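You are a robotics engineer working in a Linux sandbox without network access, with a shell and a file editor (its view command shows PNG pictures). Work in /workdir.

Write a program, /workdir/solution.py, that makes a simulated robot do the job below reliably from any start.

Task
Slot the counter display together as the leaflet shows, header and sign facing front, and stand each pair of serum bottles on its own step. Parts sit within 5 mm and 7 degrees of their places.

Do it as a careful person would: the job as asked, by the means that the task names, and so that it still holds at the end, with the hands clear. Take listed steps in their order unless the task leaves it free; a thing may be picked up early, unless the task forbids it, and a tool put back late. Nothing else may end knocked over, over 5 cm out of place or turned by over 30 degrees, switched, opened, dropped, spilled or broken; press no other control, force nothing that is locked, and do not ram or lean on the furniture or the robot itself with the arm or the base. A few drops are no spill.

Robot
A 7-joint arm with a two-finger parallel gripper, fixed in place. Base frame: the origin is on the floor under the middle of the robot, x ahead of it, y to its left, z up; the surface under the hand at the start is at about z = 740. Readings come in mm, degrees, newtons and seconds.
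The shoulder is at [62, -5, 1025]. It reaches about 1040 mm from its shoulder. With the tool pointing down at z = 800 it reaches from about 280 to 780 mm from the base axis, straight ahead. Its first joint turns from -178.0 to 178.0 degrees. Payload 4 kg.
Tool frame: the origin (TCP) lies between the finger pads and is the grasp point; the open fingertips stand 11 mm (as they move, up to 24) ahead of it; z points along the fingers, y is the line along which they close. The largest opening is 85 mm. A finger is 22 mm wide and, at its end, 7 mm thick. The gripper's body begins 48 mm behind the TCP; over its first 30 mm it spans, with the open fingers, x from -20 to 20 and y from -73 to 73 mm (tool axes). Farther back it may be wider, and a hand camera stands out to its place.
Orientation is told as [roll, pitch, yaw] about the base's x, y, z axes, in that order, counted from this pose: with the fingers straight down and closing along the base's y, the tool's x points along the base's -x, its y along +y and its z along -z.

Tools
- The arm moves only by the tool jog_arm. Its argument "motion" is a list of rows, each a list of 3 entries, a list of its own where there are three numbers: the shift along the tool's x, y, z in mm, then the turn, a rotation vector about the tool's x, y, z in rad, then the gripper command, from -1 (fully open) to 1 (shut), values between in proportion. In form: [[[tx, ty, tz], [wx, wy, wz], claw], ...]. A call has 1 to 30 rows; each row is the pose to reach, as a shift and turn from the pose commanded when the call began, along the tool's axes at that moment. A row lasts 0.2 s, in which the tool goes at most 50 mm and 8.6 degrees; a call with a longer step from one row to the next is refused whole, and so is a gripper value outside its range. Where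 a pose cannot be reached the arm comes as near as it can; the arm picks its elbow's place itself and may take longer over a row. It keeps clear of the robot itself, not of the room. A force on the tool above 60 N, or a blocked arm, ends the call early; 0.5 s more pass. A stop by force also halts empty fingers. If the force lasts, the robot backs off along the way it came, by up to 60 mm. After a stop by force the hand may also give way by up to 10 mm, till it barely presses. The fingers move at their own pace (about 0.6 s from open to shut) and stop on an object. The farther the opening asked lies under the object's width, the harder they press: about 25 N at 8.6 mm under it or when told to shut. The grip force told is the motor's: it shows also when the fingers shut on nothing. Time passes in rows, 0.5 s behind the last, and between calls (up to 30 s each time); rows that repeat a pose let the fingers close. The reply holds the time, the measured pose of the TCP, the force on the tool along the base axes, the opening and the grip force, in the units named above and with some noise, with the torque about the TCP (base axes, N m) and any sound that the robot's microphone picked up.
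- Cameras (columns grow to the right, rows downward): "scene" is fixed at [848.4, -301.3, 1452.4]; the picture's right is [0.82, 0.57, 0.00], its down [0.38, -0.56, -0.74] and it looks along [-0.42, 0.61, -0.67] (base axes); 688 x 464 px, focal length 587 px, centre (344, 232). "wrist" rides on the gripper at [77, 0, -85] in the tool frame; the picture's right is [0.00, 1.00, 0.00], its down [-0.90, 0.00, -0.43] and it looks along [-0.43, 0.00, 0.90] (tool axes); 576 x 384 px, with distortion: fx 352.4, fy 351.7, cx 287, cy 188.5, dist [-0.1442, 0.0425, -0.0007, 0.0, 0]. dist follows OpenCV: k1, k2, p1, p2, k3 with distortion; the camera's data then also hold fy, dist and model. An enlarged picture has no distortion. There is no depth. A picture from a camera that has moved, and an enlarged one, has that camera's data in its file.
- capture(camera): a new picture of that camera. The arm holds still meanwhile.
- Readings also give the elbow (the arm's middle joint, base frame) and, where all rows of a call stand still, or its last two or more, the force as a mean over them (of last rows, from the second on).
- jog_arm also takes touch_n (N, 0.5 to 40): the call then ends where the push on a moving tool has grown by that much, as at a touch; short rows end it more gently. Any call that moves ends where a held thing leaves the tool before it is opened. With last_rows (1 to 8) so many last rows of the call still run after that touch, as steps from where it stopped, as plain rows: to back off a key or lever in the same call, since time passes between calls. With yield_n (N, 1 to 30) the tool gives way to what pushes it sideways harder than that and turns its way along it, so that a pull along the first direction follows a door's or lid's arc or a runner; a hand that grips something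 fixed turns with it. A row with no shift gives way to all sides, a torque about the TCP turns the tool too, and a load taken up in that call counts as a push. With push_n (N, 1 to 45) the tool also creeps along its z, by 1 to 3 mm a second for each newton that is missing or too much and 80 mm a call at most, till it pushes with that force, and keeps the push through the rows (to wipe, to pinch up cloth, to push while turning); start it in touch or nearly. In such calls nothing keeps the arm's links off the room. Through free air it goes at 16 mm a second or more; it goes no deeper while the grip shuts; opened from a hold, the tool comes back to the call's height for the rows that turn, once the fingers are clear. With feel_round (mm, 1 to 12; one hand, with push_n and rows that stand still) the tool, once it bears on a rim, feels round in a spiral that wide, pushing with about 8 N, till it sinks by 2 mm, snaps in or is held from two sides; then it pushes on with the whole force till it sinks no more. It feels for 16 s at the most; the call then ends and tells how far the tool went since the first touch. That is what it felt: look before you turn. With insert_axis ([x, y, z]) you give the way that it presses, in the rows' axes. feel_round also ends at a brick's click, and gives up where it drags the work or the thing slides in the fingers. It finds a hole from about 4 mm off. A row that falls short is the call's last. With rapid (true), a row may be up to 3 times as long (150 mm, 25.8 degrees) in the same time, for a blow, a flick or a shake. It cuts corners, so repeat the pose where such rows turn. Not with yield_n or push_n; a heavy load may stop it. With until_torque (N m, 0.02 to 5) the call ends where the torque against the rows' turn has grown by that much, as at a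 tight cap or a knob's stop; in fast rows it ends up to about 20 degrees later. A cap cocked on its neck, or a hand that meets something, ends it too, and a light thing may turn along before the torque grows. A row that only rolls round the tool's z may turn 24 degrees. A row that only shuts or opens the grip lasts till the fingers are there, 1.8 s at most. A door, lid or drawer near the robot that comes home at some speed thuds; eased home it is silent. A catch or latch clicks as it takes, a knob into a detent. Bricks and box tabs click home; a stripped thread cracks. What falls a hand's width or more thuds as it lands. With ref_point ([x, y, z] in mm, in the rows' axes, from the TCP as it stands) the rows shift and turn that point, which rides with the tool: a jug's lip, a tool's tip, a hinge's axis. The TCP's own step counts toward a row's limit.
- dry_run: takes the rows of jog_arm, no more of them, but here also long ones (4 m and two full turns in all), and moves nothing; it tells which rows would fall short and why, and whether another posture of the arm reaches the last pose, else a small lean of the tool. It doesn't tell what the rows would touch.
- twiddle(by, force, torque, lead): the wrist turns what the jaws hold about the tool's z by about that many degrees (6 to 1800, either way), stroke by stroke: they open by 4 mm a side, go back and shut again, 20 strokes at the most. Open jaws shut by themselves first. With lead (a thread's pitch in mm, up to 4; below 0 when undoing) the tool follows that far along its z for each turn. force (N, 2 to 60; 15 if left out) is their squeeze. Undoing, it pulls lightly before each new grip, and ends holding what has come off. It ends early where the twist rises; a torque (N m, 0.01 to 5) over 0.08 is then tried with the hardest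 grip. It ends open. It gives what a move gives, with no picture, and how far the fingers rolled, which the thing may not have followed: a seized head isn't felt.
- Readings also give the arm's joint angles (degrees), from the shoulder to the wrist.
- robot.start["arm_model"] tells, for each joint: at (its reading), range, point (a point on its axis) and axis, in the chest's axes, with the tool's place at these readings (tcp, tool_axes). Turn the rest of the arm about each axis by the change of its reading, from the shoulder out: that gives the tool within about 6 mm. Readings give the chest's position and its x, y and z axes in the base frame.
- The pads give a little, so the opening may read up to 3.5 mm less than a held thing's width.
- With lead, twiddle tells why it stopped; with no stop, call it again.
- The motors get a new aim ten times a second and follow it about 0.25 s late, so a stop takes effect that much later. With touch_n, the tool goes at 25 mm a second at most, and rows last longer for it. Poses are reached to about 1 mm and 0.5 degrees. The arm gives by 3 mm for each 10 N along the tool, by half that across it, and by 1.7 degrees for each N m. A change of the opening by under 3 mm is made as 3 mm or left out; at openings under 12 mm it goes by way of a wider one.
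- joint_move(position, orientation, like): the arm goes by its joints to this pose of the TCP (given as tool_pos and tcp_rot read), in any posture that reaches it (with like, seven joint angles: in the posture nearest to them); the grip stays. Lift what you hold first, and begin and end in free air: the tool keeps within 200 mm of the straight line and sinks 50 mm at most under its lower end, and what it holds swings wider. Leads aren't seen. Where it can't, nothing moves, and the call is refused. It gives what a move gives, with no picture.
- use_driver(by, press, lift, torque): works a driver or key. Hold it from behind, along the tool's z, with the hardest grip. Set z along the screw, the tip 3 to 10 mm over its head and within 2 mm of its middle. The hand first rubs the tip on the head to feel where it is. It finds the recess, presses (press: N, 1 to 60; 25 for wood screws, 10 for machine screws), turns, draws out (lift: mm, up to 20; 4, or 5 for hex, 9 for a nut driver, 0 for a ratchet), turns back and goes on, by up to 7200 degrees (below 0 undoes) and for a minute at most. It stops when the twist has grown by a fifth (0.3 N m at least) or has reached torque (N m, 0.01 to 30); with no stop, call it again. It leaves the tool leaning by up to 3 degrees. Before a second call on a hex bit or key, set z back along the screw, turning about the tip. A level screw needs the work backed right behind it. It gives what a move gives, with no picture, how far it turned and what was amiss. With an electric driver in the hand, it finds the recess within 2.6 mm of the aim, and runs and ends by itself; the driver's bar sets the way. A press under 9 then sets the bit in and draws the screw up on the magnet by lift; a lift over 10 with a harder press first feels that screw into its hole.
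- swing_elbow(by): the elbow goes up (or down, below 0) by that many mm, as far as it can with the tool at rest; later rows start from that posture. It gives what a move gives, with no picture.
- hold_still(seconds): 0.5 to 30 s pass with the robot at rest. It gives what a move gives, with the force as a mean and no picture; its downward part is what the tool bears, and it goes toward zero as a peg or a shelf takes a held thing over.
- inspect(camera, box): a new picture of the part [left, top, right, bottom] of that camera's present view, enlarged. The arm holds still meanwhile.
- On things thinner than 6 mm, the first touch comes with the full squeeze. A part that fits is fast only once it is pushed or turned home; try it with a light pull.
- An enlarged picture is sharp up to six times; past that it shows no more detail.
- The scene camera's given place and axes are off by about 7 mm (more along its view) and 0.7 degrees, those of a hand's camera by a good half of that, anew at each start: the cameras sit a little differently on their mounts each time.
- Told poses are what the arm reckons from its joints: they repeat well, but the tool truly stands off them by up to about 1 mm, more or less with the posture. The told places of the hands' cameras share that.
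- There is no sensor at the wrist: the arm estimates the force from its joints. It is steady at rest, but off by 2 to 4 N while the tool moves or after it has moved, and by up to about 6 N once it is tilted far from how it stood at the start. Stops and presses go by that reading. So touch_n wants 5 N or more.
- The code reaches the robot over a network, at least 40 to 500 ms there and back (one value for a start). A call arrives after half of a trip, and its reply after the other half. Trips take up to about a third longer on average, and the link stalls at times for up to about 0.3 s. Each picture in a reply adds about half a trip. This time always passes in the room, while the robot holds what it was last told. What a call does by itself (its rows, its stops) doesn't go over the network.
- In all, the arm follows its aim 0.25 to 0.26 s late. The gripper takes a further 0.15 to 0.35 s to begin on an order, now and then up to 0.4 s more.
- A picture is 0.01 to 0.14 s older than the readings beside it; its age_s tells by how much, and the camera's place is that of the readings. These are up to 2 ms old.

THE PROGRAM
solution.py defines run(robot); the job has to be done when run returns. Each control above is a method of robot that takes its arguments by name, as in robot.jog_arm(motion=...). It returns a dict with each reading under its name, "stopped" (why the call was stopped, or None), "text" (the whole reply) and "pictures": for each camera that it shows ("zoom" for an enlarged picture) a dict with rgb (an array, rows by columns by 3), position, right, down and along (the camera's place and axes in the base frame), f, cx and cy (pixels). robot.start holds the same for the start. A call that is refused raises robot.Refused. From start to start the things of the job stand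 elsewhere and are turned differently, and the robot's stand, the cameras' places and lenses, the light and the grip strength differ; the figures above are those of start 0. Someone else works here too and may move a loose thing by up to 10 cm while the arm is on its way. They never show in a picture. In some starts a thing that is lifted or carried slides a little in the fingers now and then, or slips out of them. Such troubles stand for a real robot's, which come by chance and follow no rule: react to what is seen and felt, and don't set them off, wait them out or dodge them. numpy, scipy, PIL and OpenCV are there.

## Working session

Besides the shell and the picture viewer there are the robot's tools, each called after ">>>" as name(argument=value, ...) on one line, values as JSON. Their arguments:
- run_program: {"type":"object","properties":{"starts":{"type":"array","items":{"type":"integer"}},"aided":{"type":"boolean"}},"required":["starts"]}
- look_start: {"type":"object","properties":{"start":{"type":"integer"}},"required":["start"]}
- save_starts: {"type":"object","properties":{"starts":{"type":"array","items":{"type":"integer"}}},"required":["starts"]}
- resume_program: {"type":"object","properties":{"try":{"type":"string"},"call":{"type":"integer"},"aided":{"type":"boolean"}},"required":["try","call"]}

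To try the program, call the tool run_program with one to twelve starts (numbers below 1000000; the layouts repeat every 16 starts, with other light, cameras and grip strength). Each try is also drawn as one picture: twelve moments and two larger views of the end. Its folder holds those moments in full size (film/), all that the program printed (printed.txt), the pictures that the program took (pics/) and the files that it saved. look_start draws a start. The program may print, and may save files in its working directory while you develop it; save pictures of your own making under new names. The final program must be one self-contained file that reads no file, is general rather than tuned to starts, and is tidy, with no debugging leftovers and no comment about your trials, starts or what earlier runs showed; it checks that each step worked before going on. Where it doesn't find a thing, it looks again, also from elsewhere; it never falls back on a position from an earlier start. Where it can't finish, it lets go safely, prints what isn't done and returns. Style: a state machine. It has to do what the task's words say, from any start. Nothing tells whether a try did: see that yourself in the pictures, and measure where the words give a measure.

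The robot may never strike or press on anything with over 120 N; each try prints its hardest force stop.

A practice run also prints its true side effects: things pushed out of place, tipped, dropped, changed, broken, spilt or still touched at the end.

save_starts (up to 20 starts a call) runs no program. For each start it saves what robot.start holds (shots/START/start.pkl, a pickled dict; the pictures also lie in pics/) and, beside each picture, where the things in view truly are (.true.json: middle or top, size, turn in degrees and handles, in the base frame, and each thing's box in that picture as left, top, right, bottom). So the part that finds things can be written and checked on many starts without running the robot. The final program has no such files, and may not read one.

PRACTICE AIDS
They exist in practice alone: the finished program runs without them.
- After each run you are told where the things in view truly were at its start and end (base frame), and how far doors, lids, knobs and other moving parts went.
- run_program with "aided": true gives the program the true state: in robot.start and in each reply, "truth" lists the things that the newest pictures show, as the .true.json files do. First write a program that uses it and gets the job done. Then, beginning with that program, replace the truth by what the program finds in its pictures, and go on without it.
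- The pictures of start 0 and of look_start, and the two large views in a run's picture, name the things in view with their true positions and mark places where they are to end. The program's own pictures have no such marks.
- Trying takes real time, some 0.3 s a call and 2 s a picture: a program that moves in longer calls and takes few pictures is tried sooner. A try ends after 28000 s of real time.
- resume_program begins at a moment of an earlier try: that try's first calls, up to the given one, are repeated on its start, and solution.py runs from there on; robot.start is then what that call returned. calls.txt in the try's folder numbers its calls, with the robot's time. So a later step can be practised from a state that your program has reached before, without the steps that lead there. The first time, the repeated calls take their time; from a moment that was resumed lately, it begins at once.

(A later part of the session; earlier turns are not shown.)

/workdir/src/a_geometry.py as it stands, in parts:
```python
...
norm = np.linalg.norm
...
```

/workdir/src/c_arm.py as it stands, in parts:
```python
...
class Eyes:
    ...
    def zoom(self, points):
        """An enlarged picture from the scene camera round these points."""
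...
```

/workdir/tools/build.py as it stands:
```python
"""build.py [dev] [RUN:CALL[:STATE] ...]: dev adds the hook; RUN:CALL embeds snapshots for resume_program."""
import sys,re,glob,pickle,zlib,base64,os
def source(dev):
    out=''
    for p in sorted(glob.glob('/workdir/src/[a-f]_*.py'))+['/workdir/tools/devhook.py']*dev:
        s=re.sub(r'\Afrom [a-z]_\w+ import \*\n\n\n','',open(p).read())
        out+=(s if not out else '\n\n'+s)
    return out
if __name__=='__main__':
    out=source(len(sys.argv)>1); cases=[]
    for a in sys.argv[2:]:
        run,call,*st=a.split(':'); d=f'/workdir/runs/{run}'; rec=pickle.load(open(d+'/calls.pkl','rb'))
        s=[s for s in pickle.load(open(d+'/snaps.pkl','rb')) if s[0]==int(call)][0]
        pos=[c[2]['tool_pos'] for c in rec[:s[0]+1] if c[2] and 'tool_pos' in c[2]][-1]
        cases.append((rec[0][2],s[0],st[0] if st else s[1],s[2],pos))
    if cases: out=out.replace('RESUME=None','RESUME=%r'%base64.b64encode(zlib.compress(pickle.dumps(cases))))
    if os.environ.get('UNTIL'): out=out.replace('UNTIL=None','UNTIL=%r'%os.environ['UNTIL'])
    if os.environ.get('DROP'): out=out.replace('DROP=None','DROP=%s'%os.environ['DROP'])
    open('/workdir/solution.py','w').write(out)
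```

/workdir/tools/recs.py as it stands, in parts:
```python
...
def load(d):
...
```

View /workdir/runs/043_start1002/film.png

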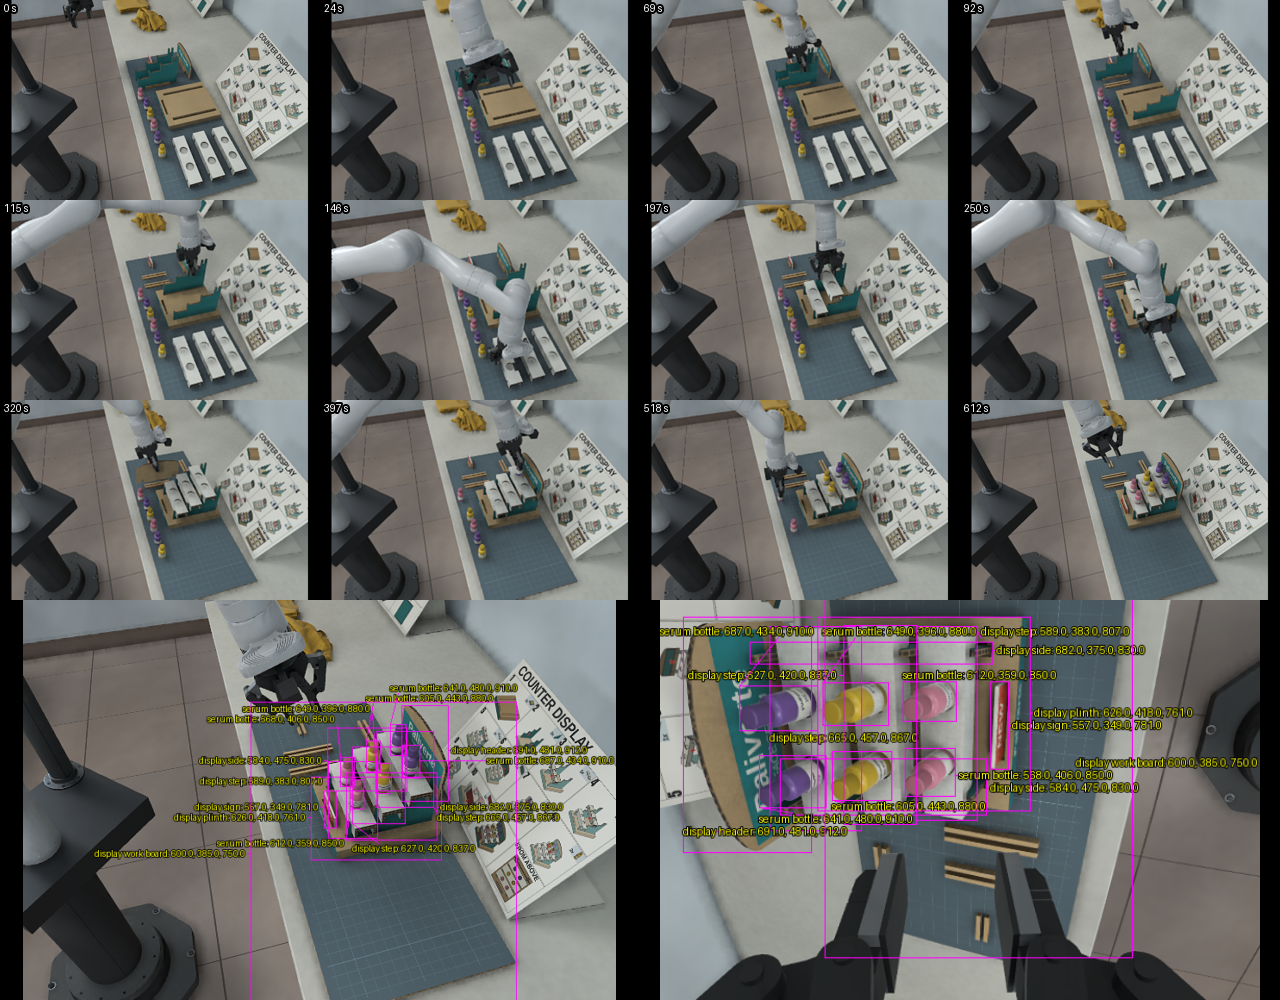

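```bash
cd /workdir && cat > tools/endcheck.py <<'E'
"""endcheck.py < lines 'start: side side step b b step b b step b b header sign plinth', each x,y,z[,yaw]"""
import sys,numpy as np
K='side side step bottle bottle step bottle bottle step bottle bottle header sign'.split()
W=[('side',x,9.3,69) for x in(70,-70)]+[('step',0,-52.3+53*k,46+30*k) for k in range(3)]+[('header',0,88.5,151),('sign',0,-97.7,20)]+[('bottle',x,-52.3+53*k,89+30*k) for k in range(3) for x in(32,-32)]
for l in sys.stdin:
    if ':' not in l: continue
    n,r=l.split(':'); T=[np.array((list(map(float,w.split(',')))+[-45])[:4]) for w in r.split()]; pl=T.pop(); assert len(T)==13
    a=np.radians(pl[3]); R=np.array([[np.cos(a),np.sin(a),0],[-np.sin(a),np.cos(a),0],[0,0,1]]); E=[]
    for nm,*p in W:
        e,t=min(((np.linalg.norm(R@(t[:3]-pl[:3])-p),t) for k,t in zip(K,T) if k==nm),key=lambda c:c[0])
        y=0 if nm=='bottle' else abs((t[3]-pl[3]+180)%360-180); E.append((nm,e,min(y,180-y) if nm=='step' else y))
    pairs=T[3][2]==T[4][2] and T[6][2]==T[7][2] and T[9][2]==T[10][2]
    print(n,'worst %s %.1f mm, %.0f deg'%(*max(E,key=lambda e:e[1])[:2],max(e[2] for e in E)),'pairs together' if pairs else 'PAIRS SPLIT')
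E
python tools/endcheck.py <<'E'
1000: 615,376,830 516,476,830 597,457,867 545,362,850 500,407,850 560,420,837 583,397,880 537,443,880 521,383,807 574,480,910 620,434,910 622,483,912 488,350,781 558,419,761
1001: 577,410,830 479,510,830 559,492,867 507,395,850 463,440,850 522,455,837 545,432,880 500,478,880 484,418,807 537,515,910 581,469,910 586,516,912 453,383,781 522,453,761
1002: 682,375,830 584,475,830 665,457,867 612,359,850 568,406,850 627,420,837 649,396,880 605,443,880 589,383,807 641,480,910 687,434,910 691,481,912 557,349,781 626,418,761
1003: 544,375,830 445,474,830 527,455,867 474,359,850 429,403,850 489,419,837 511,396,880 467,441,880 451,381,807 504,478,910 550,432,910 551,481,912 419,347,781 488,417,761
1004: 649,339,830 550,439,830 631,421,867 579,323,850 534,367,850 593,383,837 616,362,880 571,405,880 556,346,807 608,444,910 654,398,910 656,445,912 524,312,781 593,382,761
1005: 440,408,830,-44 340,506,830,-44 422,488,867,136 325,435,850 371,390,850 384,450,837,136 360,472,880 407,428,880 348,412,807,136 444,465,910 398,510,910 445,514,912 315,381,781,-44 383,450,761,-44
1006: 509,478,830 409,577,830,-44 491,559,867,136 393,505,850 439,461,850 454,521,837,136 477,499,880 431,543,880 416,483,807,135 513,537,910 467,581,910 515,585,912,-44 383,451,781 452,521,761
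1007: 614,302,830 515,401,830 596,384,867 545,285,850 499,331,850 559,346,837 582,323,880 537,369,880 522,308,807 574,407,910 619,362,910 621,408,912 489,276,781 558,345,761
1008: 543,302,830 444,401,830 526,383,867 474,285,850 429,330,850 488,345,837 511,323,880 466,369,880 451,308,807 503,405,910 548,361,910 550,408,912 417,274,781 487,345,761
1009: 615,303,830 516,403,830 597,385,867 544,288,850 500,334,850 559,348,837 581,326,880 535,370,880 521,311,807 575,408,910 620,362,910 622,409,912 489,277,781 558,346,761
1010: 543,304,830 445,402,830 525,384,867 473,287,850 428,333,850 488,347,837 510,325,880 465,370,880 450,310,807 502,407,910 549,362,910 550,409,912 419,276,781 487,346,761
1011: 510,479,830,-44 410,577,830,-44 492,560,867,136 394,507,850 440,463,850 455,522,837,136 431,545,880 478,500,880 417,485,807,136 515,537,910 469,582,910 516,585,912,-44 385,452,781 453,521,761,-44
E
```

```text
1000 worst bottle 2.9 mm, 0 deg pairs together
1001 worst step 2.2 mm, 0 deg pairs together
1002 worst bottle 2.9 mm, 0 deg pairs together
1003 worst bottle 1.6 mm, 0 deg pairs together
1004 worst bottle 2.1 mm, 0 deg pairs together
1005 worst step 1.8 mm, 1 deg pairs together
1006 worst bottle 1.9 mm, 1 deg pairs together
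1007 worst bottle 1.7 mm, 0 deg pairs together
1008 worst sign 2.1 mm, 0 deg pairs together
1009 worst bottle 2.9 mm, 0 deg pairs together
1010 worst bottle 1.5 mm, 0 deg pairs together
1011 worst bottle 1.9 mm, 1 deg pairs together
```

```bash
cd /workdir && python - <<'E'
from PIL import Image, ImageDraw
import glob
ds=sorted(glob.glob('runs/043_*'))
M=Image.new('RGB',(4*400,3*300))
for k,d in enumerate(ds):
    f=sorted(glob.glob(d+'/pics/*zoom.png'),key=lambda f:int(f.split('/')[-1].split('_')[0]))[-1]
    im=Image.open(f).convert('RGB').resize((400,270)); M.paste(im,(400*(k%4),300*(k//4)+20)); ImageDraw.Draw(M).text((400*(k%4)+4,300*(k//4)+4),d.split('_')[1])
M.save('view/a.png')
E
```

```text
(no output)
```

View /workdir/view/a.png

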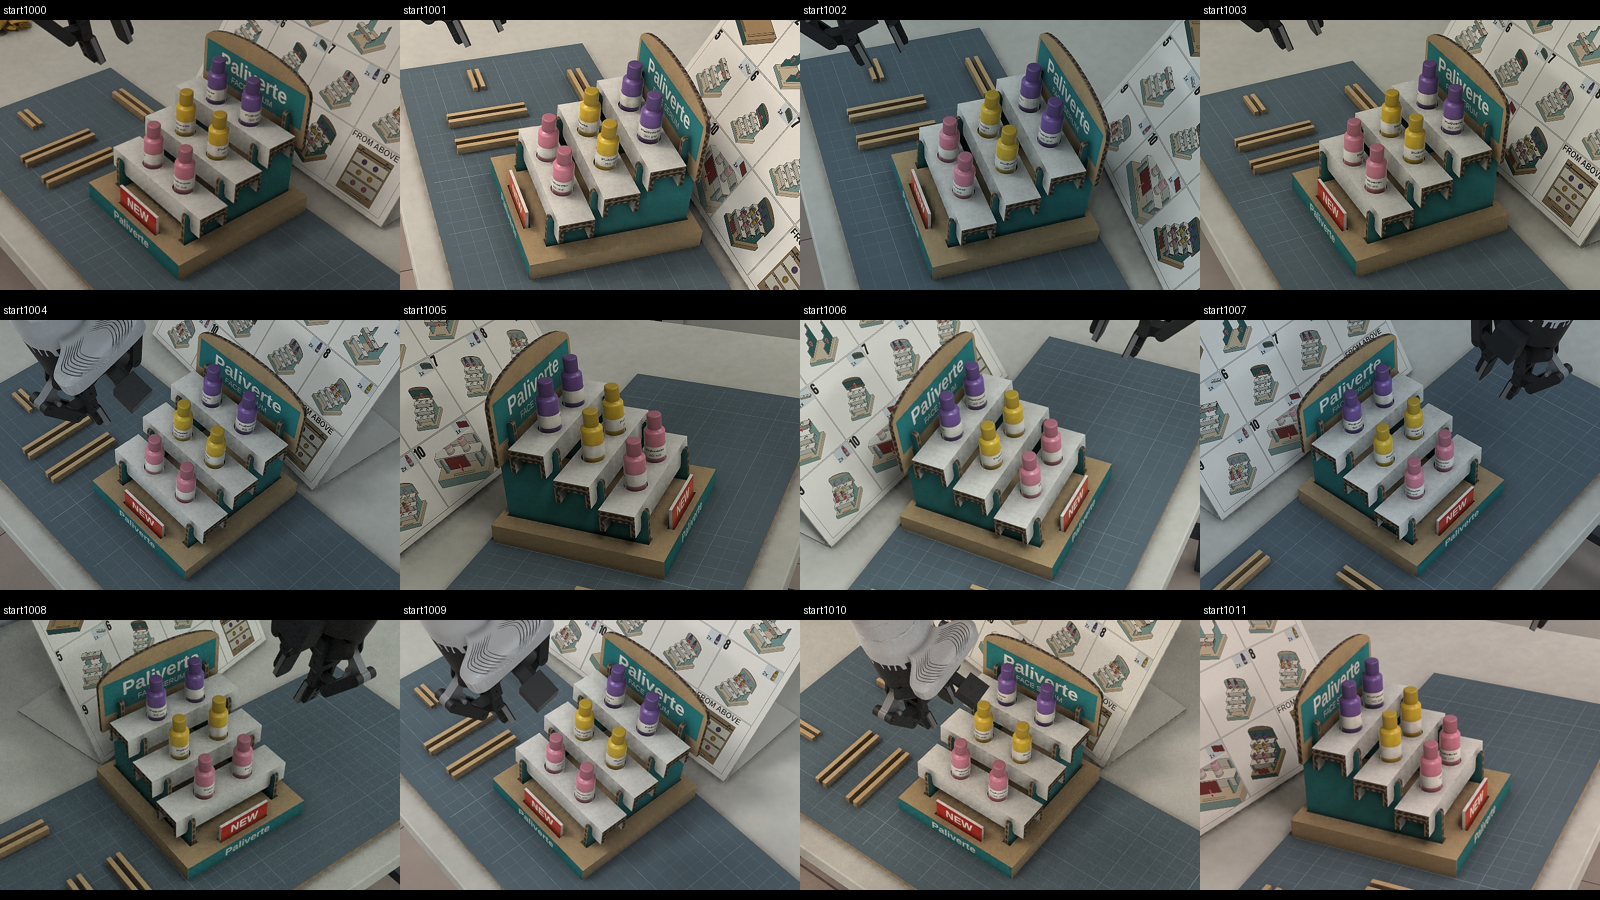

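```bash
cd /workdir && ls shots | tr '\n' ' '; ls shots/3 shots/3/pics; python - <<'E'
import json
t=json.load(open([f for f in __import__('glob').glob('shots/3/pics/*scene*.true.json')][0]))
t=t if isinstance(t,list) else t.get('things',t)
print([q for q in t if 'leaf' in q['name']], [q['name'] for q in t])
E
```

```text
0 1 10 11 12 13 14 15 16 17 18 19 2 20 21 22 23 24 25 26 27 28 29 3 30 31 4 5 6 7 8 9 shots/3:
pics
start.pkl

shots/3/pics:
000_scene.json
000_scene.png
000_scene.true.json
000_wrist.json
000_wrist.png
000_wrist.true.json
[] ['display side', 'display side', 'display step', 'serum bottle', 'serum bottle', 'display step', 'serum bottle', 'serum bottle', 'display step', 'serum bottle', 'serum bottle', 'display header', 'display sign', 'display work board', 'display plinth']
```

```bash
cd /workdir && python - <<'E'
from PIL import Image, ImageDraw
import json,glob,numpy as np
M=Image.new('RGB',(4*400,4*300))
for k in range(16):
    c=json.load(open(f'shots/{k}/pics/000_scene.json'))
    im=Image.open(f'shots/{k}/pics/000_scene.png').convert('RGB')
    p=np.array([660,560,850.])-c['position']; z=p@c['along']
    u,v=c['cx']+c['f']*(p@c['right'])/z, c['cy']+c['f']*(p@c['down'])/z
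    M.paste(im.crop((int(u-120),int(v-90),int(u+120),int(v+90))).resize((400,300),Image.LANCZOS),(400*(k%4),300*(k//4))); ImageDraw.Draw(M).text((400*(k%4)+4,300*(k//4)+4),str(k),fill=(255,0,0))
M.save('view/a.png')
E
```

```text
(no output)
```

View /workdir/view/a.png

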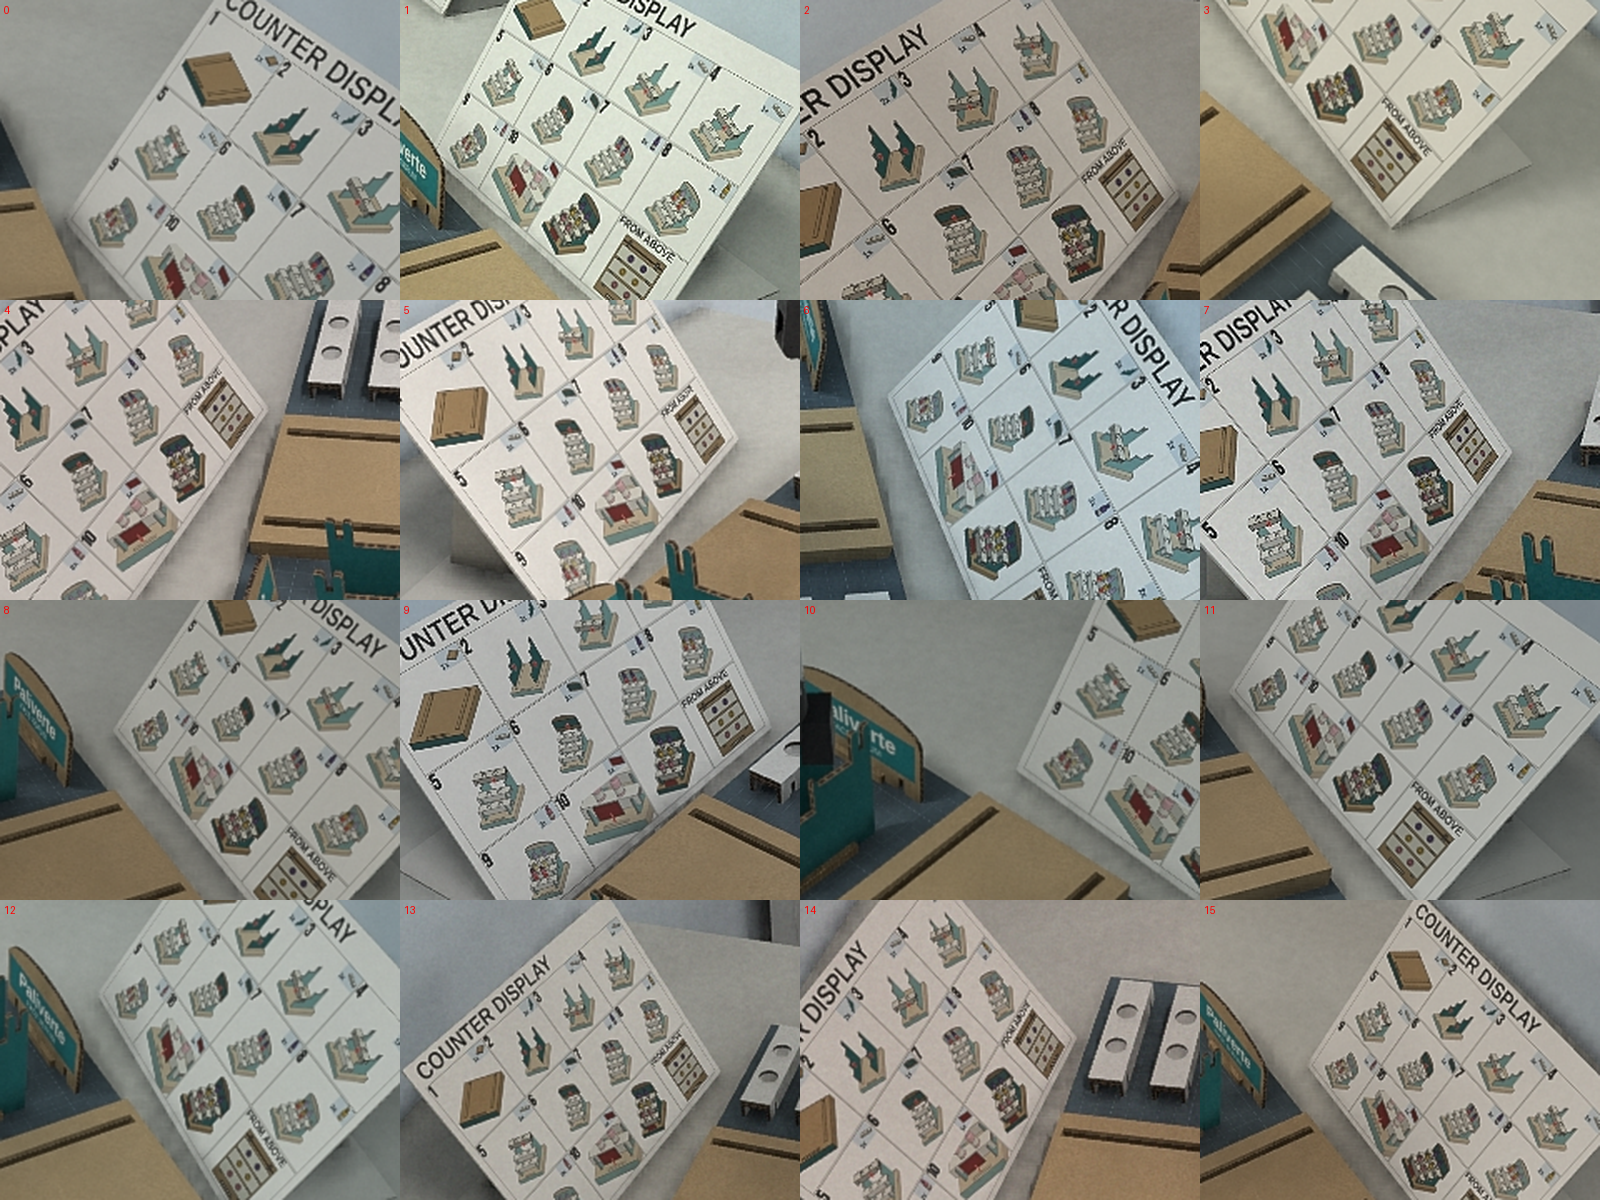

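```bash
cd /workdir && python tools/build.py dev
```

```text
(no output)
```

>>> run_program(starts=[516,517,518,519,513,523,525,527,532,533,534,535], aided=true)

```text
start 516: the program ran to its end; ended at 632 s after 360 calls; force stops 0; side effects: none; picture: runs/044_start516/film.png
truly, at the start (base frame, mm): display side middle [383.0, 468.0, 824.0], turned -45.0 degrees; display side middle [341.0, 511.0, 824.0], turned -45.0 degrees; display step middle [783.0, 288.0, 763.0], turned -45.0 degrees; serum bottle middle [503.0, 256.0, 782.0], turned -175.0 degrees; serum bottle middle [376.0, 362.0, 782.0], turned -95.0 degrees; display step middle [726.0, 231.0, 763.0], turned -45.0 degrees; serum bottle middle [581.0, 157.0, 782.0], turned 30.0 degrees; serum bottle middle [458.0, 280.0, 782.0], turned -45.0 degrees; display step middle [670.0, 175.0, 763.0], turned -45.0 degrees; serum bottle middle [417.0, 321.0, 782.0], turned -70.0 degrees; serum bottle middle [540.0, 198.0, 782.0], turned 5.0 degrees; display header middle [433.0, 645.0, 800.0], turned -45.0 degrees; display sign middle [277.0, 581.0, 769.0], turned -45.0 degrees; display work board middle [528.0, 387.0, 750.0], turned -45.0 degrees; display plinth middle [557.0, 416.0, 761.0], turned -45.0 degrees
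truly, at the end (base frame, mm): display side middle [614.0, 374.0, 830.0], turned -46.0 degrees; display side middle [516.0, 474.0, 830.0], turned -46.0 degrees; display step middle [596.0, 455.0, 867.0], turned -46.0 degrees; serum bottle middle [543.0, 360.0, 850.0], turned -173.0 degrees; serum bottle middle [499.0, 404.0, 850.0], turned -93.0 degrees; display step middle [559.0, 419.0, 837.0], turned -46.0 degrees; serum bottle middle [581.0, 396.0, 880.0], turned 54.0 degrees; serum bottle middle [536.0, 442.0, 880.0], turned -33.0 degrees; display step middle [521.0, 381.0, 807.0], turned -46.0 degrees; serum bottle middle [573.0, 478.0, 910.0], turned -73.0 degrees; serum bottle middle [618.0, 433.0, 910.0], turned 24.0 degrees; display header middle [622.0, 480.0, 912.0], turned -46.0 degrees; display sign middle [489.0, 348.0, 781.0], turned -45.0 degrees; display work board middle [528.0, 387.0, 750.0], turned -45.0 degrees; display plinth middle [558.0, 417.0, 761.0], turned -45.0 degrees
The display stands complete.

start 517: the program ran to its end; ended at 459 s after 353 calls; force stops 0; side effects: none; picture: runs/044_start517/film.png
truly, at the start (base frame, mm): display side middle [313.0, 468.0, 824.0], turned -45.0 degrees; display side middle [270.0, 511.0, 824.0], turned -45.0 degrees; display step middle [712.0, 288.0, 763.0], turned -45.0 degrees; serum bottle middle [429.0, 239.0, 782.0], turned -20.0 degrees; serum bottle middle [305.0, 362.0, 782.0], turned -95.0 degrees; display step middle [655.0, 231.0, 763.0], turned -45.0 degrees; serum bottle middle [491.0, 149.0, 782.0], turned 39.0 degrees; serum bottle middle [387.0, 280.0, 782.0], turned -45.0 degrees; display step middle [590.0, 201.0, 763.0], turned 137.0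 degrees; serum bottle middle [346.0, 321.0, 782.0], turned -70.0 degrees; serum bottle middle [470.0, 198.0, 782.0], turned 5.0 degrees; display header middle [362.0, 645.0, 800.0], turned -45.0 degrees; display sign middle [206.0, 581.0, 769.0], turned -45.0 degrees
truly, at the end (base frame, mm): display side middle [542.0, 374.0, 830.0], turned -45.0 degrees; display side middle [444.0, 473.0, 830.0], turned -45.0 degrees; display step middle [525.0, 455.0, 867.0], turned -45.0 degrees; serum bottle middle [471.0, 358.0, 850.0], turned -1.0 degrees; serum bottle middle [427.0, 404.0, 850.0], turned -113.0 degrees; display step middle [487.0, 418.0, 837.0], turned -45.0 degrees; serum bottle middle [510.0, 396.0, 880.0], turned 71.0 degrees; serum bottle middle [464.0, 441.0, 880.0], turned -41.0 degrees; display step middle [449.0, 381.0, 807.0], turned 135.0 degrees; serum bottle middle [503.0, 478.0, 910.0], turned -74.0 degrees; serum bottle middle [546.0, 433.0, 910.0], turned 26.0 degrees; display header middle [550.0, 479.0, 912.0], turned -45.0 degrees; display sign middle [416.0, 348.0, 781.0], turned -45.0 degrees; display work board middle [458.0, 387.0, 750.0], turned -45.0 degrees; display plinth middle [486.0, 416.0, 761.0], turned -45.0 degrees
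The display stands complete.

start 518: the program ran to its end; ended at 500 s after 351 calls; force stops 0; side effects: none; picture: runs/044_start518/film.png
truly, at the start (base frame, mm): display side middle [313.0, 468.0, 824.0], turned -45.0 degrees; display side middle [270.0, 511.0, 824.0], turned -45.0 degrees; display step middle [712.0, 288.0, 763.0], turned -45.0 degrees; serum bottle middle [429.0, 239.0, 782.0], turned -20.0 degrees; serum bottle middle [305.0, 362.0, 782.0], turned -95.0 degrees; display step middle [655.0, 231.0, 763.0], turned -45.0 degrees; serum bottle middle [499.0, 141.0, 782.0], turned 105.0 degrees; serum bottle middle [387.0, 280.0, 782.0], turned -45.0 degrees; display step middle [599.0, 175.0, 763.0], turned -45.0 degrees; serum bottle middle [346.0, 321.0, 782.0], turned -70.0 degrees; serum bottle middle [470.0, 198.0, 782.0], turned 5.0 degrees; display header middle [362.0, 645.0, 800.0], turned -45.0 degrees; display sign middle [206.0, 581.0, 769.0], turned -45.0 degrees; display work board middle [458.0, 387.0, 750.0], turned -45.0 degrees; display plinth middle [486.0, 416.0, 761.0], turned -45.0 degrees
truly, at the end (base frame, mm): display side middle [543.0, 375.0, 830.0], turned -45.0 degrees; display side middle [445.0, 475.0, 830.0], turned -45.0 degrees; display step middle [525.0, 456.0, 867.0], turned -46.0 degrees; serum bottle middle [474.0, 357.0, 850.0], turned -3.0 degrees; serum bottle middle [428.0, 403.0, 850.0], turned -101.0 degrees; display step middle [488.0, 419.0, 837.0], turned -45.0 degrees; serum bottle middle [510.0, 396.0, 880.0], turned 127.0 degrees; serum bottle middle [465.0, 442.0, 880.0], turned -33.0 degrees; display step middle [450.0, 381.0, 807.0], turned -46.0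 degrees; serum bottle middle [504.0, 479.0, 910.0], turned -69.0 degrees; serum bottle middle [548.0, 433.0, 910.0], turned 24.0 degrees; display header middle [550.0, 481.0, 912.0], turned -46.0 degrees; display sign middle [418.0, 348.0, 781.0], turned -45.0 degrees; display work board middle [457.0, 387.0, 750.0], turned -45.0 degrees; display plinth middle [487.0, 418.0, 761.0], turned -45.0 degrees
The display stands complete.

start 519: the program ran to its end; ended at 787 s after 502 calls; force stops 0; side effects: none; picture: runs/044_start519/film.png
truly, at the start (base frame, mm): display side middle [313.0, 468.0, 824.0], turned -45.0 degrees; display side middle [270.0, 511.0, 824.0], turned -45.0 degrees; display step middle [739.0, 286.0, 763.0], turned -32.0 degrees; serum bottle middle [429.0, 239.0, 782.0], turned -20.0 degrees; serum bottle middle [284.0, 385.0, 782.0], turned 146.0 degrees; display step middle [655.0, 231.0, 763.0], turned -45.0 degrees; serum bottle middle [511.0, 157.0, 782.0], turned 30.0 degrees; serum bottle middle [387.0, 280.0, 782.0], turned -45.0 degrees; display step middle [599.0, 175.0, 763.0], turned -45.0 degrees; serum bottle middle [346.0, 321.0, 782.0], turned -70.0 degrees; serum bottle middle [470.0, 198.0, 782.0], turned 5.0 degrees; display header middle [362.0, 645.0, 800.0], turned -45.0 degrees; display sign middle [206.0, 581.0, 769.0], turned -45.0 degrees; display work board middle [458.0, 387.0, 750.0], turned -45.0 degrees; display plinth middle [486.0, 416.0, 761.0], turned -45.0 degrees
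truly, at the end (base frame, mm): display side middle [545.0, 372.0, 830.0], turned -45.0 degrees; display side middle [445.0, 471.0, 830.0], turned -45.0 degrees; display step middle [527.0, 453.0, 867.0], turned -45.0 degrees; serum bottle middle [429.0, 400.0, 850.0], turned -1.0 degrees; serum bottle middle [474.0, 356.0, 850.0], turned 135.0 degrees; display step middle [489.0, 416.0, 837.0], turned -45.0 degrees; serum bottle middle [512.0, 393.0, 880.0], turned 61.0 degrees; serum bottle middle [466.0, 439.0, 880.0], turned -37.0 degrees; display step middle [452.0, 379.0, 807.0], turned -44.0 degrees; serum bottle middle [504.0, 476.0, 910.0], turned -65.0 degrees; serum bottle middle [550.0, 431.0, 910.0], turned 22.0 degrees; display header middle [551.0, 478.0, 912.0], turned -45.0 degrees; display sign middle [419.0, 345.0, 781.0], turned -45.0 degrees; display work board middle [457.0, 386.0, 750.0], turned -45.0 degrees; display plinth middle [488.0, 415.0, 761.0], turned -45.0 degrees
The display stands complete.

start 513: the program ran to its end; ended at 454 s after 351 calls; force stops 0; side effects: none; picture: runs/044_start513/film.png
truly, at the start (base frame, mm): display side middle [383.0, 397.0, 824.0], turned -45.0 degrees; display side middle [341.0, 440.0, 824.0], turned -45.0 degrees; display step middle [783.0, 217.0, 763.0], turned -45.0 degrees; serum bottle middle [499.0, 185.0, 782.0], turned -29.0 degrees; serum bottle middle [367.0, 291.0, 782.0], turned 71.0 degrees; display step middle [726.0, 161.0, 763.0], turned -45.0 degrees; serum bottle middle [581.0, 86.0, 782.0], turned 30.0 degrees; serum bottle middle [458.0, 209.0, 782.0], turned -45.0 degrees; display step middle [670.0, 104.0, 763.0], turned -45.0 degrees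; serum bottle middle [417.0, 250.0, 782.0], turned -70.0 degrees; serum bottle middle [540.0, 127.0, 782.0], turned 5.0 degrees; display header middle [433.0, 574.0, 800.0], turned -45.0 degrees; display sign middle [277.0, 511.0, 769.0], turned -45.0 degrees; display work board middle [528.0, 316.0, 750.0], turned -45.0 degrees; display plinth middle [557.0, 345.0, 761.0], turned -45.0 degrees
truly, at the end (base frame, mm): display side middle [614.0, 301.0, 830.0], turned -45.0 degrees; display side middle [515.0, 400.0, 830.0], turned -45.0 degrees; display step middle [596.0, 383.0, 867.0], turned -45.0 degrees; serum bottle middle [544.0, 284.0, 850.0], turned -15.0 degrees; serum bottle middle [499.0, 330.0, 850.0], turned 62.0 degrees; display step middle [559.0, 345.0, 837.0], turned -45.0 degrees; serum bottle middle [581.0, 322.0, 880.0], turned 54.0 degrees; serum bottle middle [536.0, 368.0, 880.0], turned -26.0 degrees; display step middle [522.0, 307.0, 807.0], turned -45.0 degrees; serum bottle middle [574.0, 406.0, 910.0], turned -60.0 degrees; serum bottle middle [618.0, 361.0, 910.0], turned 37.0 degrees; display header middle [621.0, 407.0, 912.0], turned -45.0 degrees; display sign middle [489.0, 275.0, 781.0], turned -45.0 degrees; display work board middle [528.0, 316.0, 750.0], turned -45.0 degrees; display plinth middle [557.0, 344.0, 761.0], turned -45.0 degrees
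The display stands complete.

start 523: the program ran to its end; ended at 512 s after 349 calls; force stops 0; side effects: none; picture: runs/044_start523/film.png
truly, at the start (base frame, mm): display side middle [313.0, 468.0, 824.0], turned -45.0 degrees; display side middle [270.0, 511.0, 824.0], turned -45.0 degrees; display step middle [712.0, 288.0, 763.0], turned -45.0 degrees; serum bottle middle [429.0, 239.0, 782.0], turned -20.0 degrees; serum bottle middle [280.0, 369.0, 782.0], turned 105.0 degrees; display step middle [655.0, 231.0, 763.0], turned -45.0 degrees; serum bottle middle [511.0, 157.0, 782.0], turned 30.0 degrees; serum bottle middle [385.0, 287.0, 782.0], turned 91.0 degrees; display step middle [599.0, 175.0, 763.0], turned -45.0 degrees; serum bottle middle [346.0, 321.0, 782.0], turned -70.0 degrees; serum bottle middle [470.0, 198.0, 782.0], turned 5.0 degrees; display header middle [362.0, 645.0, 800.0], turned -45.0 degrees; display sign middle [206.0, 581.0, 769.0], turned -45.0 degrees; display work board middle [458.0, 387.0, 750.0], turned -45.0 degrees; display plinth middle [486.0, 416.0, 761.0], turned -45.0 degrees
truly, at the end (base frame, mm): display side middle [546.0, 374.0, 830.0], turned -45.0 degrees; display side middle [446.0, 472.0, 830.0], turned -45.0 degrees; display step middle [527.0, 455.0, 867.0], turned -45.0 degrees; serum bottle middle [475.0, 357.0, 850.0], turned -8.0 degrees; serum bottle middle [429.0, 402.0, 850.0], turned 83.0 degrees; display step middle [490.0, 418.0, 837.0], turned -45.0 degrees; serum bottle middle [512.0, 396.0, 880.0], turned 56.0 degrees; serum bottle middle [467.0, 441.0, 880.0], turned 89.0 degrees; display step middle [452.0, 380.0, 807.0], turned -45.0 degrees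; serum bottle middle [505.0, 478.0, 910.0], turned -111.0 degrees; serum bottle middle [550.0, 433.0, 910.0], turned 30.0 degrees; display header middle [553.0, 480.0, 912.0], turned -45.0 degrees; display sign middle [420.0, 346.0, 781.0], turned -45.0 degrees; display work board middle [457.0, 387.0, 750.0], turned -45.0 degrees; display plinth middle [488.0, 416.0, 761.0], turned -45.0 degrees
The display stands complete.

start 525: the program ran to its end; ended at 497 s after 355 calls; force stops 0; side effects: none; picture: runs/044_start525/film.png
truly, at the start (base frame, mm): display side middle [206.0, 503.0, 824.0], turned -45.0 degrees; display side middle [164.0, 546.0, 824.0], turned -45.0 degrees; display step middle [606.0, 323.0, 763.0], turned -45.0 degrees; serum bottle middle [341.0, 281.0, 782.0], turned 108.0 degrees; serum bottle middle [199.0, 397.0, 782.0], turned -95.0 degrees; display step middle [549.0, 267.0, 763.0], turned -45.0 degrees; serum bottle middle [404.0, 192.0, 782.0], turned 30.0 degrees; serum bottle middle [282.0, 330.0, 782.0], turned -7.0 degrees; display step middle [493.0, 210.0, 763.0], turned -45.0 degrees; serum bottle middle [248.0, 375.0, 782.0], turned 91.0 degrees; serum bottle middle [363.0, 233.0, 782.0], turned 5.0 degrees; display header middle [256.0, 680.0, 800.0], turned -45.0 degrees; display sign middle [100.0, 617.0, 769.0], turned -45.0 degrees; display work board middle [351.0, 422.0, 750.0], turned -45.0 degrees; display plinth middle [380.0, 451.0, 761.0], turned -45.0 degrees; display leaflet middle [616.0, 611.0, 873.0], turned -53.0 degrees
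truly, at the end (base frame, mm): display side middle [438.0, 409.0, 830.0], turned -45.0 degrees; display side middle [339.0, 508.0, 830.0], turned -45.0 degrees; display step middle [420.0, 490.0, 867.0], turned 135.0 degrees; serum bottle middle [322.0, 437.0, 850.0], turned 120.0 degrees; serum bottle middle [367.0, 392.0, 850.0], turned -124.0 degrees; display step middle [382.0, 453.0, 837.0], turned 135.0 degrees; serum bottle middle [360.0, 475.0, 880.0], turned 61.0 degrees; serum bottle middle [405.0, 429.0, 880.0], turned -23.0 degrees; display step middle [345.0, 415.0, 807.0], turned 135.0 degrees; serum bottle middle [443.0, 467.0, 910.0], turned 74.0 degrees; serum bottle middle [396.0, 514.0, 910.0], turned 26.0 degrees; display header middle [445.0, 514.0, 912.0], turned -45.0 degrees; display sign middle [312.0, 381.0, 781.0], turned -45.0 degrees; display plinth middle [381.0, 451.0, 761.0], turned -45.0 degrees; display work board middle [352.0, 422.0, 750.0], turned -45.0 degrees
The display stands complete.

start 527: the program ran to its end; ended at 495 s after 349 calls; force stops 0; side effects: none; picture: runs/044_start527/film.png
truly, at the start (base frame, mm): display side middle [383.0, 397.0, 824.0], turned -45.0 degrees; display side middle [341.0, 440.0, 824.0], turned -45.0 degrees; display step middle [783.0, 217.0, 763.0], turned -45.0 degrees; serum bottle middle [502.0, 184.0, 782.0], turned -126.0 degrees; serum bottle middle [376.0, 291.0, 782.0], turned -95.0 degrees; display step middle [726.0, 161.0, 763.0], turned -45.0 degrees; serum bottle middle [598.0, 97.0, 782.0], turned -76.0 degrees; serum bottle middle [458.0, 209.0, 782.0], turned -45.0 degrees; display step middle [670.0, 104.0, 763.0], turned -45.0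 degrees; serum bottle middle [417.0, 250.0, 782.0], turned -70.0 degrees; serum bottle middle [540.0, 127.0, 782.0], turned 5.0 degrees; display header middle [433.0, 574.0, 800.0], turned -45.0 degrees; display sign middle [277.0, 511.0, 769.0], turned -45.0 degrees; display work board middle [528.0, 316.0, 750.0], turned -45.0 degrees; display plinth middle [557.0, 345.0, 761.0], turned -45.0 degrees
truly, at the end (base frame, mm): display side middle [613.0, 305.0, 830.0], turned -45.0 degrees; display side middle [514.0, 404.0, 830.0], turned -45.0 degrees; display step middle [595.0, 386.0, 867.0], turned -45.0 degrees; serum bottle middle [542.0, 289.0, 850.0], turned -118.0 degrees; serum bottle middle [497.0, 334.0, 850.0], turned -101.0 degrees; display step middle [557.0, 349.0, 837.0], turned -45.0 degrees; serum bottle middle [579.0, 326.0, 880.0], turned -60.0 degrees; serum bottle middle [534.0, 371.0, 880.0], turned -25.0 degrees; display step middle [520.0, 312.0, 807.0], turned -45.0 degrees; serum bottle middle [572.0, 410.0, 910.0], turned -64.0 degrees; serum bottle middle [618.0, 364.0, 910.0], turned 29.0 degrees; display header middle [620.0, 410.0, 912.0], turned -45.0 degrees; display sign middle [488.0, 278.0, 781.0], turned -45.0 degrees; display work board middle [528.0, 316.0, 750.0], turned -45.0 degrees; display plinth middle [557.0, 347.0, 761.0], turned -45.0 degrees
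The display stands complete.

start 532: the program ran to its end; ended at 600 s after 355 calls; force stops 0; side effects: none; picture: runs/044_start532/film.png
truly, at the start (base frame, mm): display side middle [383.0, 468.0, 824.0], turned -45.0 degrees; display side middle [341.0, 511.0, 824.0], turned -45.0 degrees; display step middle [783.0, 288.0, 763.0], turned -45.0 degrees; serum bottle middle [503.0, 256.0, 782.0], turned -175.0 degrees; serum bottle middle [376.0, 362.0, 782.0], turned -95.0 degrees; display step middle [726.0, 231.0, 763.0], turned -45.0 degrees; serum bottle middle [581.0, 157.0, 782.0], turned 30.0 degrees; serum bottle middle [458.0, 280.0, 782.0], turned -45.0 degrees; display step middle [670.0, 175.0, 763.0], turned -45.0 degrees; serum bottle middle [417.0, 321.0, 782.0], turned -70.0 degrees; serum bottle middle [540.0, 198.0, 782.0], turned 5.0 degrees; display header middle [433.0, 645.0, 800.0], turned -45.0 degrees; display sign middle [277.0, 581.0, 769.0], turned -45.0 degrees
truly, at the end (base frame, mm): display side middle [614.0, 372.0, 830.0], turned -45.0 degrees; display side middle [514.0, 471.0, 830.0], turned -45.0 degrees; display step middle [596.0, 453.0, 867.0], turned -45.0 degrees; serum bottle middle [544.0, 356.0, 850.0], turned -175.0 degrees; serum bottle middle [498.0, 401.0, 850.0], turned -96.0 degrees; display step middle [558.0, 416.0, 837.0], turned -45.0 degrees; serum bottle middle [581.0, 393.0, 880.0], turned 41.0 degrees; serum bottle middle [536.0, 439.0, 880.0], turned -31.0 degrees; display step middle [521.0, 378.0, 807.0], turned -45.0 degrees; serum bottle middle [572.0, 477.0, 910.0], turned -71.0 degrees; serum bottle middle [619.0, 430.0, 910.0], turned 14.0 degrees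; display header middle [620.0, 479.0, 912.0], turned -45.0 degrees; display sign middle [489.0, 345.0, 781.0], turned -44.0 degrees; display work board middle [528.0, 387.0, 750.0], turned -45.0 degrees; display plinth middle [558.0, 415.0, 761.0], turned -45.0 degrees
The display stands complete.

start 533: the program ran to its end; ended at 558 s after 351 calls; force stops 0; side effects: none; picture: runs/044_start533/film.png
truly, at the start (base frame, mm): display side middle [313.0, 468.0, 824.0], turned -45.0 degrees; display side middle [270.0, 511.0, 824.0], turned -45.0 degrees; display step middle [712.0, 288.0, 763.0], turned -45.0 degrees; serum bottle middle [429.0, 239.0, 782.0], turned -20.0 degrees; serum bottle middle [305.0, 362.0, 782.0], turned -95.0 degrees; display step middle [655.0, 231.0, 763.0], turned -45.0 degrees; serum bottle middle [491.0, 149.0, 782.0], turned 39.0 degrees; serum bottle middle [387.0, 280.0, 782.0], turned -45.0 degrees; display step middle [590.0, 201.0, 763.0], turned 137.0 degrees; serum bottle middle [346.0, 321.0, 782.0], turned -70.0 degrees; serum bottle middle [470.0, 198.0, 782.0], turned 5.0 degrees; display header middle [362.0, 645.0, 800.0], turned -45.0 degrees; display sign middle [206.0, 581.0, 769.0], turned -45.0 degrees
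truly, at the end (base frame, mm): display side middle [544.0, 374.0, 830.0], turned -45.0 degrees; display side middle [445.0, 473.0, 830.0], turned -45.0 degrees; display step middle [526.0, 455.0, 867.0], turned -45.0 degrees; serum bottle middle [474.0, 358.0, 850.0], turned -5.0 degrees; serum bottle middle [429.0, 403.0, 850.0], turned -101.0 degrees; display step middle [489.0, 418.0, 837.0], turned -45.0 degrees; serum bottle middle [511.0, 395.0, 880.0], turned 68.0 degrees; serum bottle middle [466.0, 439.0, 880.0], turned -43.0 degrees; display step middle [451.0, 380.0, 807.0], turned 135.0 degrees; serum bottle middle [504.0, 478.0, 910.0], turned -74.0 degrees; serum bottle middle [548.0, 433.0, 910.0], turned 20.0 degrees; display header middle [550.0, 480.0, 912.0], turned -45.0 degrees; display sign middle [418.0, 348.0, 781.0], turned -45.0 degrees; display work board middle [458.0, 387.0, 750.0], turned -45.0 degrees; display plinth middle [488.0, 417.0, 761.0], turned -45.0 degrees
The display stands complete.

start 534: the program ran to its end; ended at 564 s after 383 calls; force stops 0; side effects: none; picture: runs/044_start534/film.png
truly, at the start (base frame, mm): display side middle [313.0, 468.0, 824.0], turned -45.0 degrees; display side middle [270.0, 511.0, 824.0], turned -45.0 degrees; display step middle [712.0, 288.0, 763.0], turned -45.0 degrees; serum bottle middle [429.0, 239.0, 782.0], turned -20.0 degrees; serum bottle middle [305.0, 362.0, 782.0], turned -95.0 degrees; display step middle [655.0, 231.0, 763.0], turned -45.0 degrees; serum bottle middle [499.0, 141.0, 782.0], turned 105.0 degrees; serum bottle middle [387.0, 280.0, 782.0], turned -45.0 degrees; display step middle [599.0, 175.0, 763.0], turned -45.0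 degrees; serum bottle middle [346.0, 321.0, 782.0], turned -70.0 degrees; serum bottle middle [470.0, 198.0, 782.0], turned 5.0 degrees; display header middle [362.0, 645.0, 800.0], turned -45.0 degrees; display sign middle [206.0, 581.0, 769.0], turned -45.0 degrees; display work board middle [458.0, 387.0, 750.0], turned -45.0 degrees; display plinth middle [486.0, 416.0, 761.0], turned -45.0 degrees
truly, at the end (base frame, mm): display side middle [544.0, 372.0, 830.0], turned -45.0 degrees; display side middle [445.0, 471.0, 830.0], turned -45.0 degrees; display step middle [526.0, 453.0, 867.0], turned -45.0 degrees; serum bottle middle [473.0, 356.0, 850.0], turned -6.0 degrees; serum bottle middle [428.0, 402.0, 850.0], turned -99.0 degrees; display step middle [489.0, 416.0, 837.0], turned -45.0 degrees; serum bottle middle [510.0, 393.0, 880.0], turned 126.0 degrees; serum bottle middle [465.0, 439.0, 880.0], turned -44.0 degrees; display step middle [451.0, 379.0, 807.0], turned -45.0 degrees; serum bottle middle [503.0, 476.0, 910.0], turned -79.0 degrees; serum bottle middle [547.0, 431.0, 910.0], turned 25.0 degrees; display header middle [550.0, 478.0, 912.0], turned -45.0 degrees; display sign middle [418.0, 346.0, 781.0], turned -45.0 degrees; display work board middle [457.0, 387.0, 750.0], turned -45.0 degrees; display plinth middle [487.0, 415.0, 761.0], turned -45.0 degrees
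The display stands complete.

start 535: the program ran to its end; ended at 835 s after 463 calls; force stops 0; side effects: none; picture: runs/044_start535/film.png
truly, at the start (base frame, mm): display side middle [313.0, 468.0, 824.0], turned -45.0 degrees; display side middle [270.0, 511.0, 824.0], turned -45.0 degrees; display step middle [739.0, 286.0, 763.0], turned -32.0 degrees; serum bottle middle [429.0, 239.0, 782.0], turned -20.0 degrees; serum bottle middle [284.0, 385.0, 782.0], turned 146.0 degrees; display step middle [655.0, 231.0, 763.0], turned -45.0 degrees; serum bottle middle [511.0, 157.0, 782.0], turned 30.0 degrees; serum bottle middle [387.0, 280.0, 782.0], turned -45.0 degrees; display step middle [599.0, 175.0, 763.0], turned -45.0 degrees; serum bottle middle [346.0, 321.0, 782.0], turned -70.0 degrees; serum bottle middle [470.0, 198.0, 782.0], turned 5.0 degrees; display header middle [362.0, 645.0, 800.0], turned -45.0 degrees; display sign middle [206.0, 581.0, 769.0], turned -45.0 degrees; display work board middle [458.0, 387.0, 750.0], turned -45.0 degrees; display plinth middle [486.0, 416.0, 761.0], turned -45.0 degrees
truly, at the end (base frame, mm): display side middle [544.0, 372.0, 830.0], turned -45.0 degrees; display side middle [444.0, 471.0, 830.0], turned -45.0 degrees; display step middle [525.0, 453.0, 867.0], turned -45.0 degrees; serum bottle middle [428.0, 401.0, 850.0], turned -1.0 degrees; serum bottle middle [473.0, 356.0, 850.0], turned 135.0 degrees; display step middle [488.0, 416.0, 837.0], turned -45.0 degrees; serum bottle middle [510.0, 393.0, 880.0], turned 59.0 degrees; serum bottle middle [466.0, 438.0, 880.0], turned -35.0 degrees; display step middle [451.0, 378.0, 807.0], turned -45.0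 degrees; serum bottle middle [502.0, 476.0, 910.0], turned -76.0 degrees; serum bottle middle [548.0, 431.0, 910.0], turned 28.0 degrees; display header middle [550.0, 477.0, 912.0], turned -45.0 degrees; display sign middle [418.0, 346.0, 781.0], turned -45.0 degrees; display plinth middle [487.0, 416.0, 761.0], turned -45.0 degrees; display work board middle [457.0, 388.0, 750.0], turned -45.0 degrees
The display stands complete.
```

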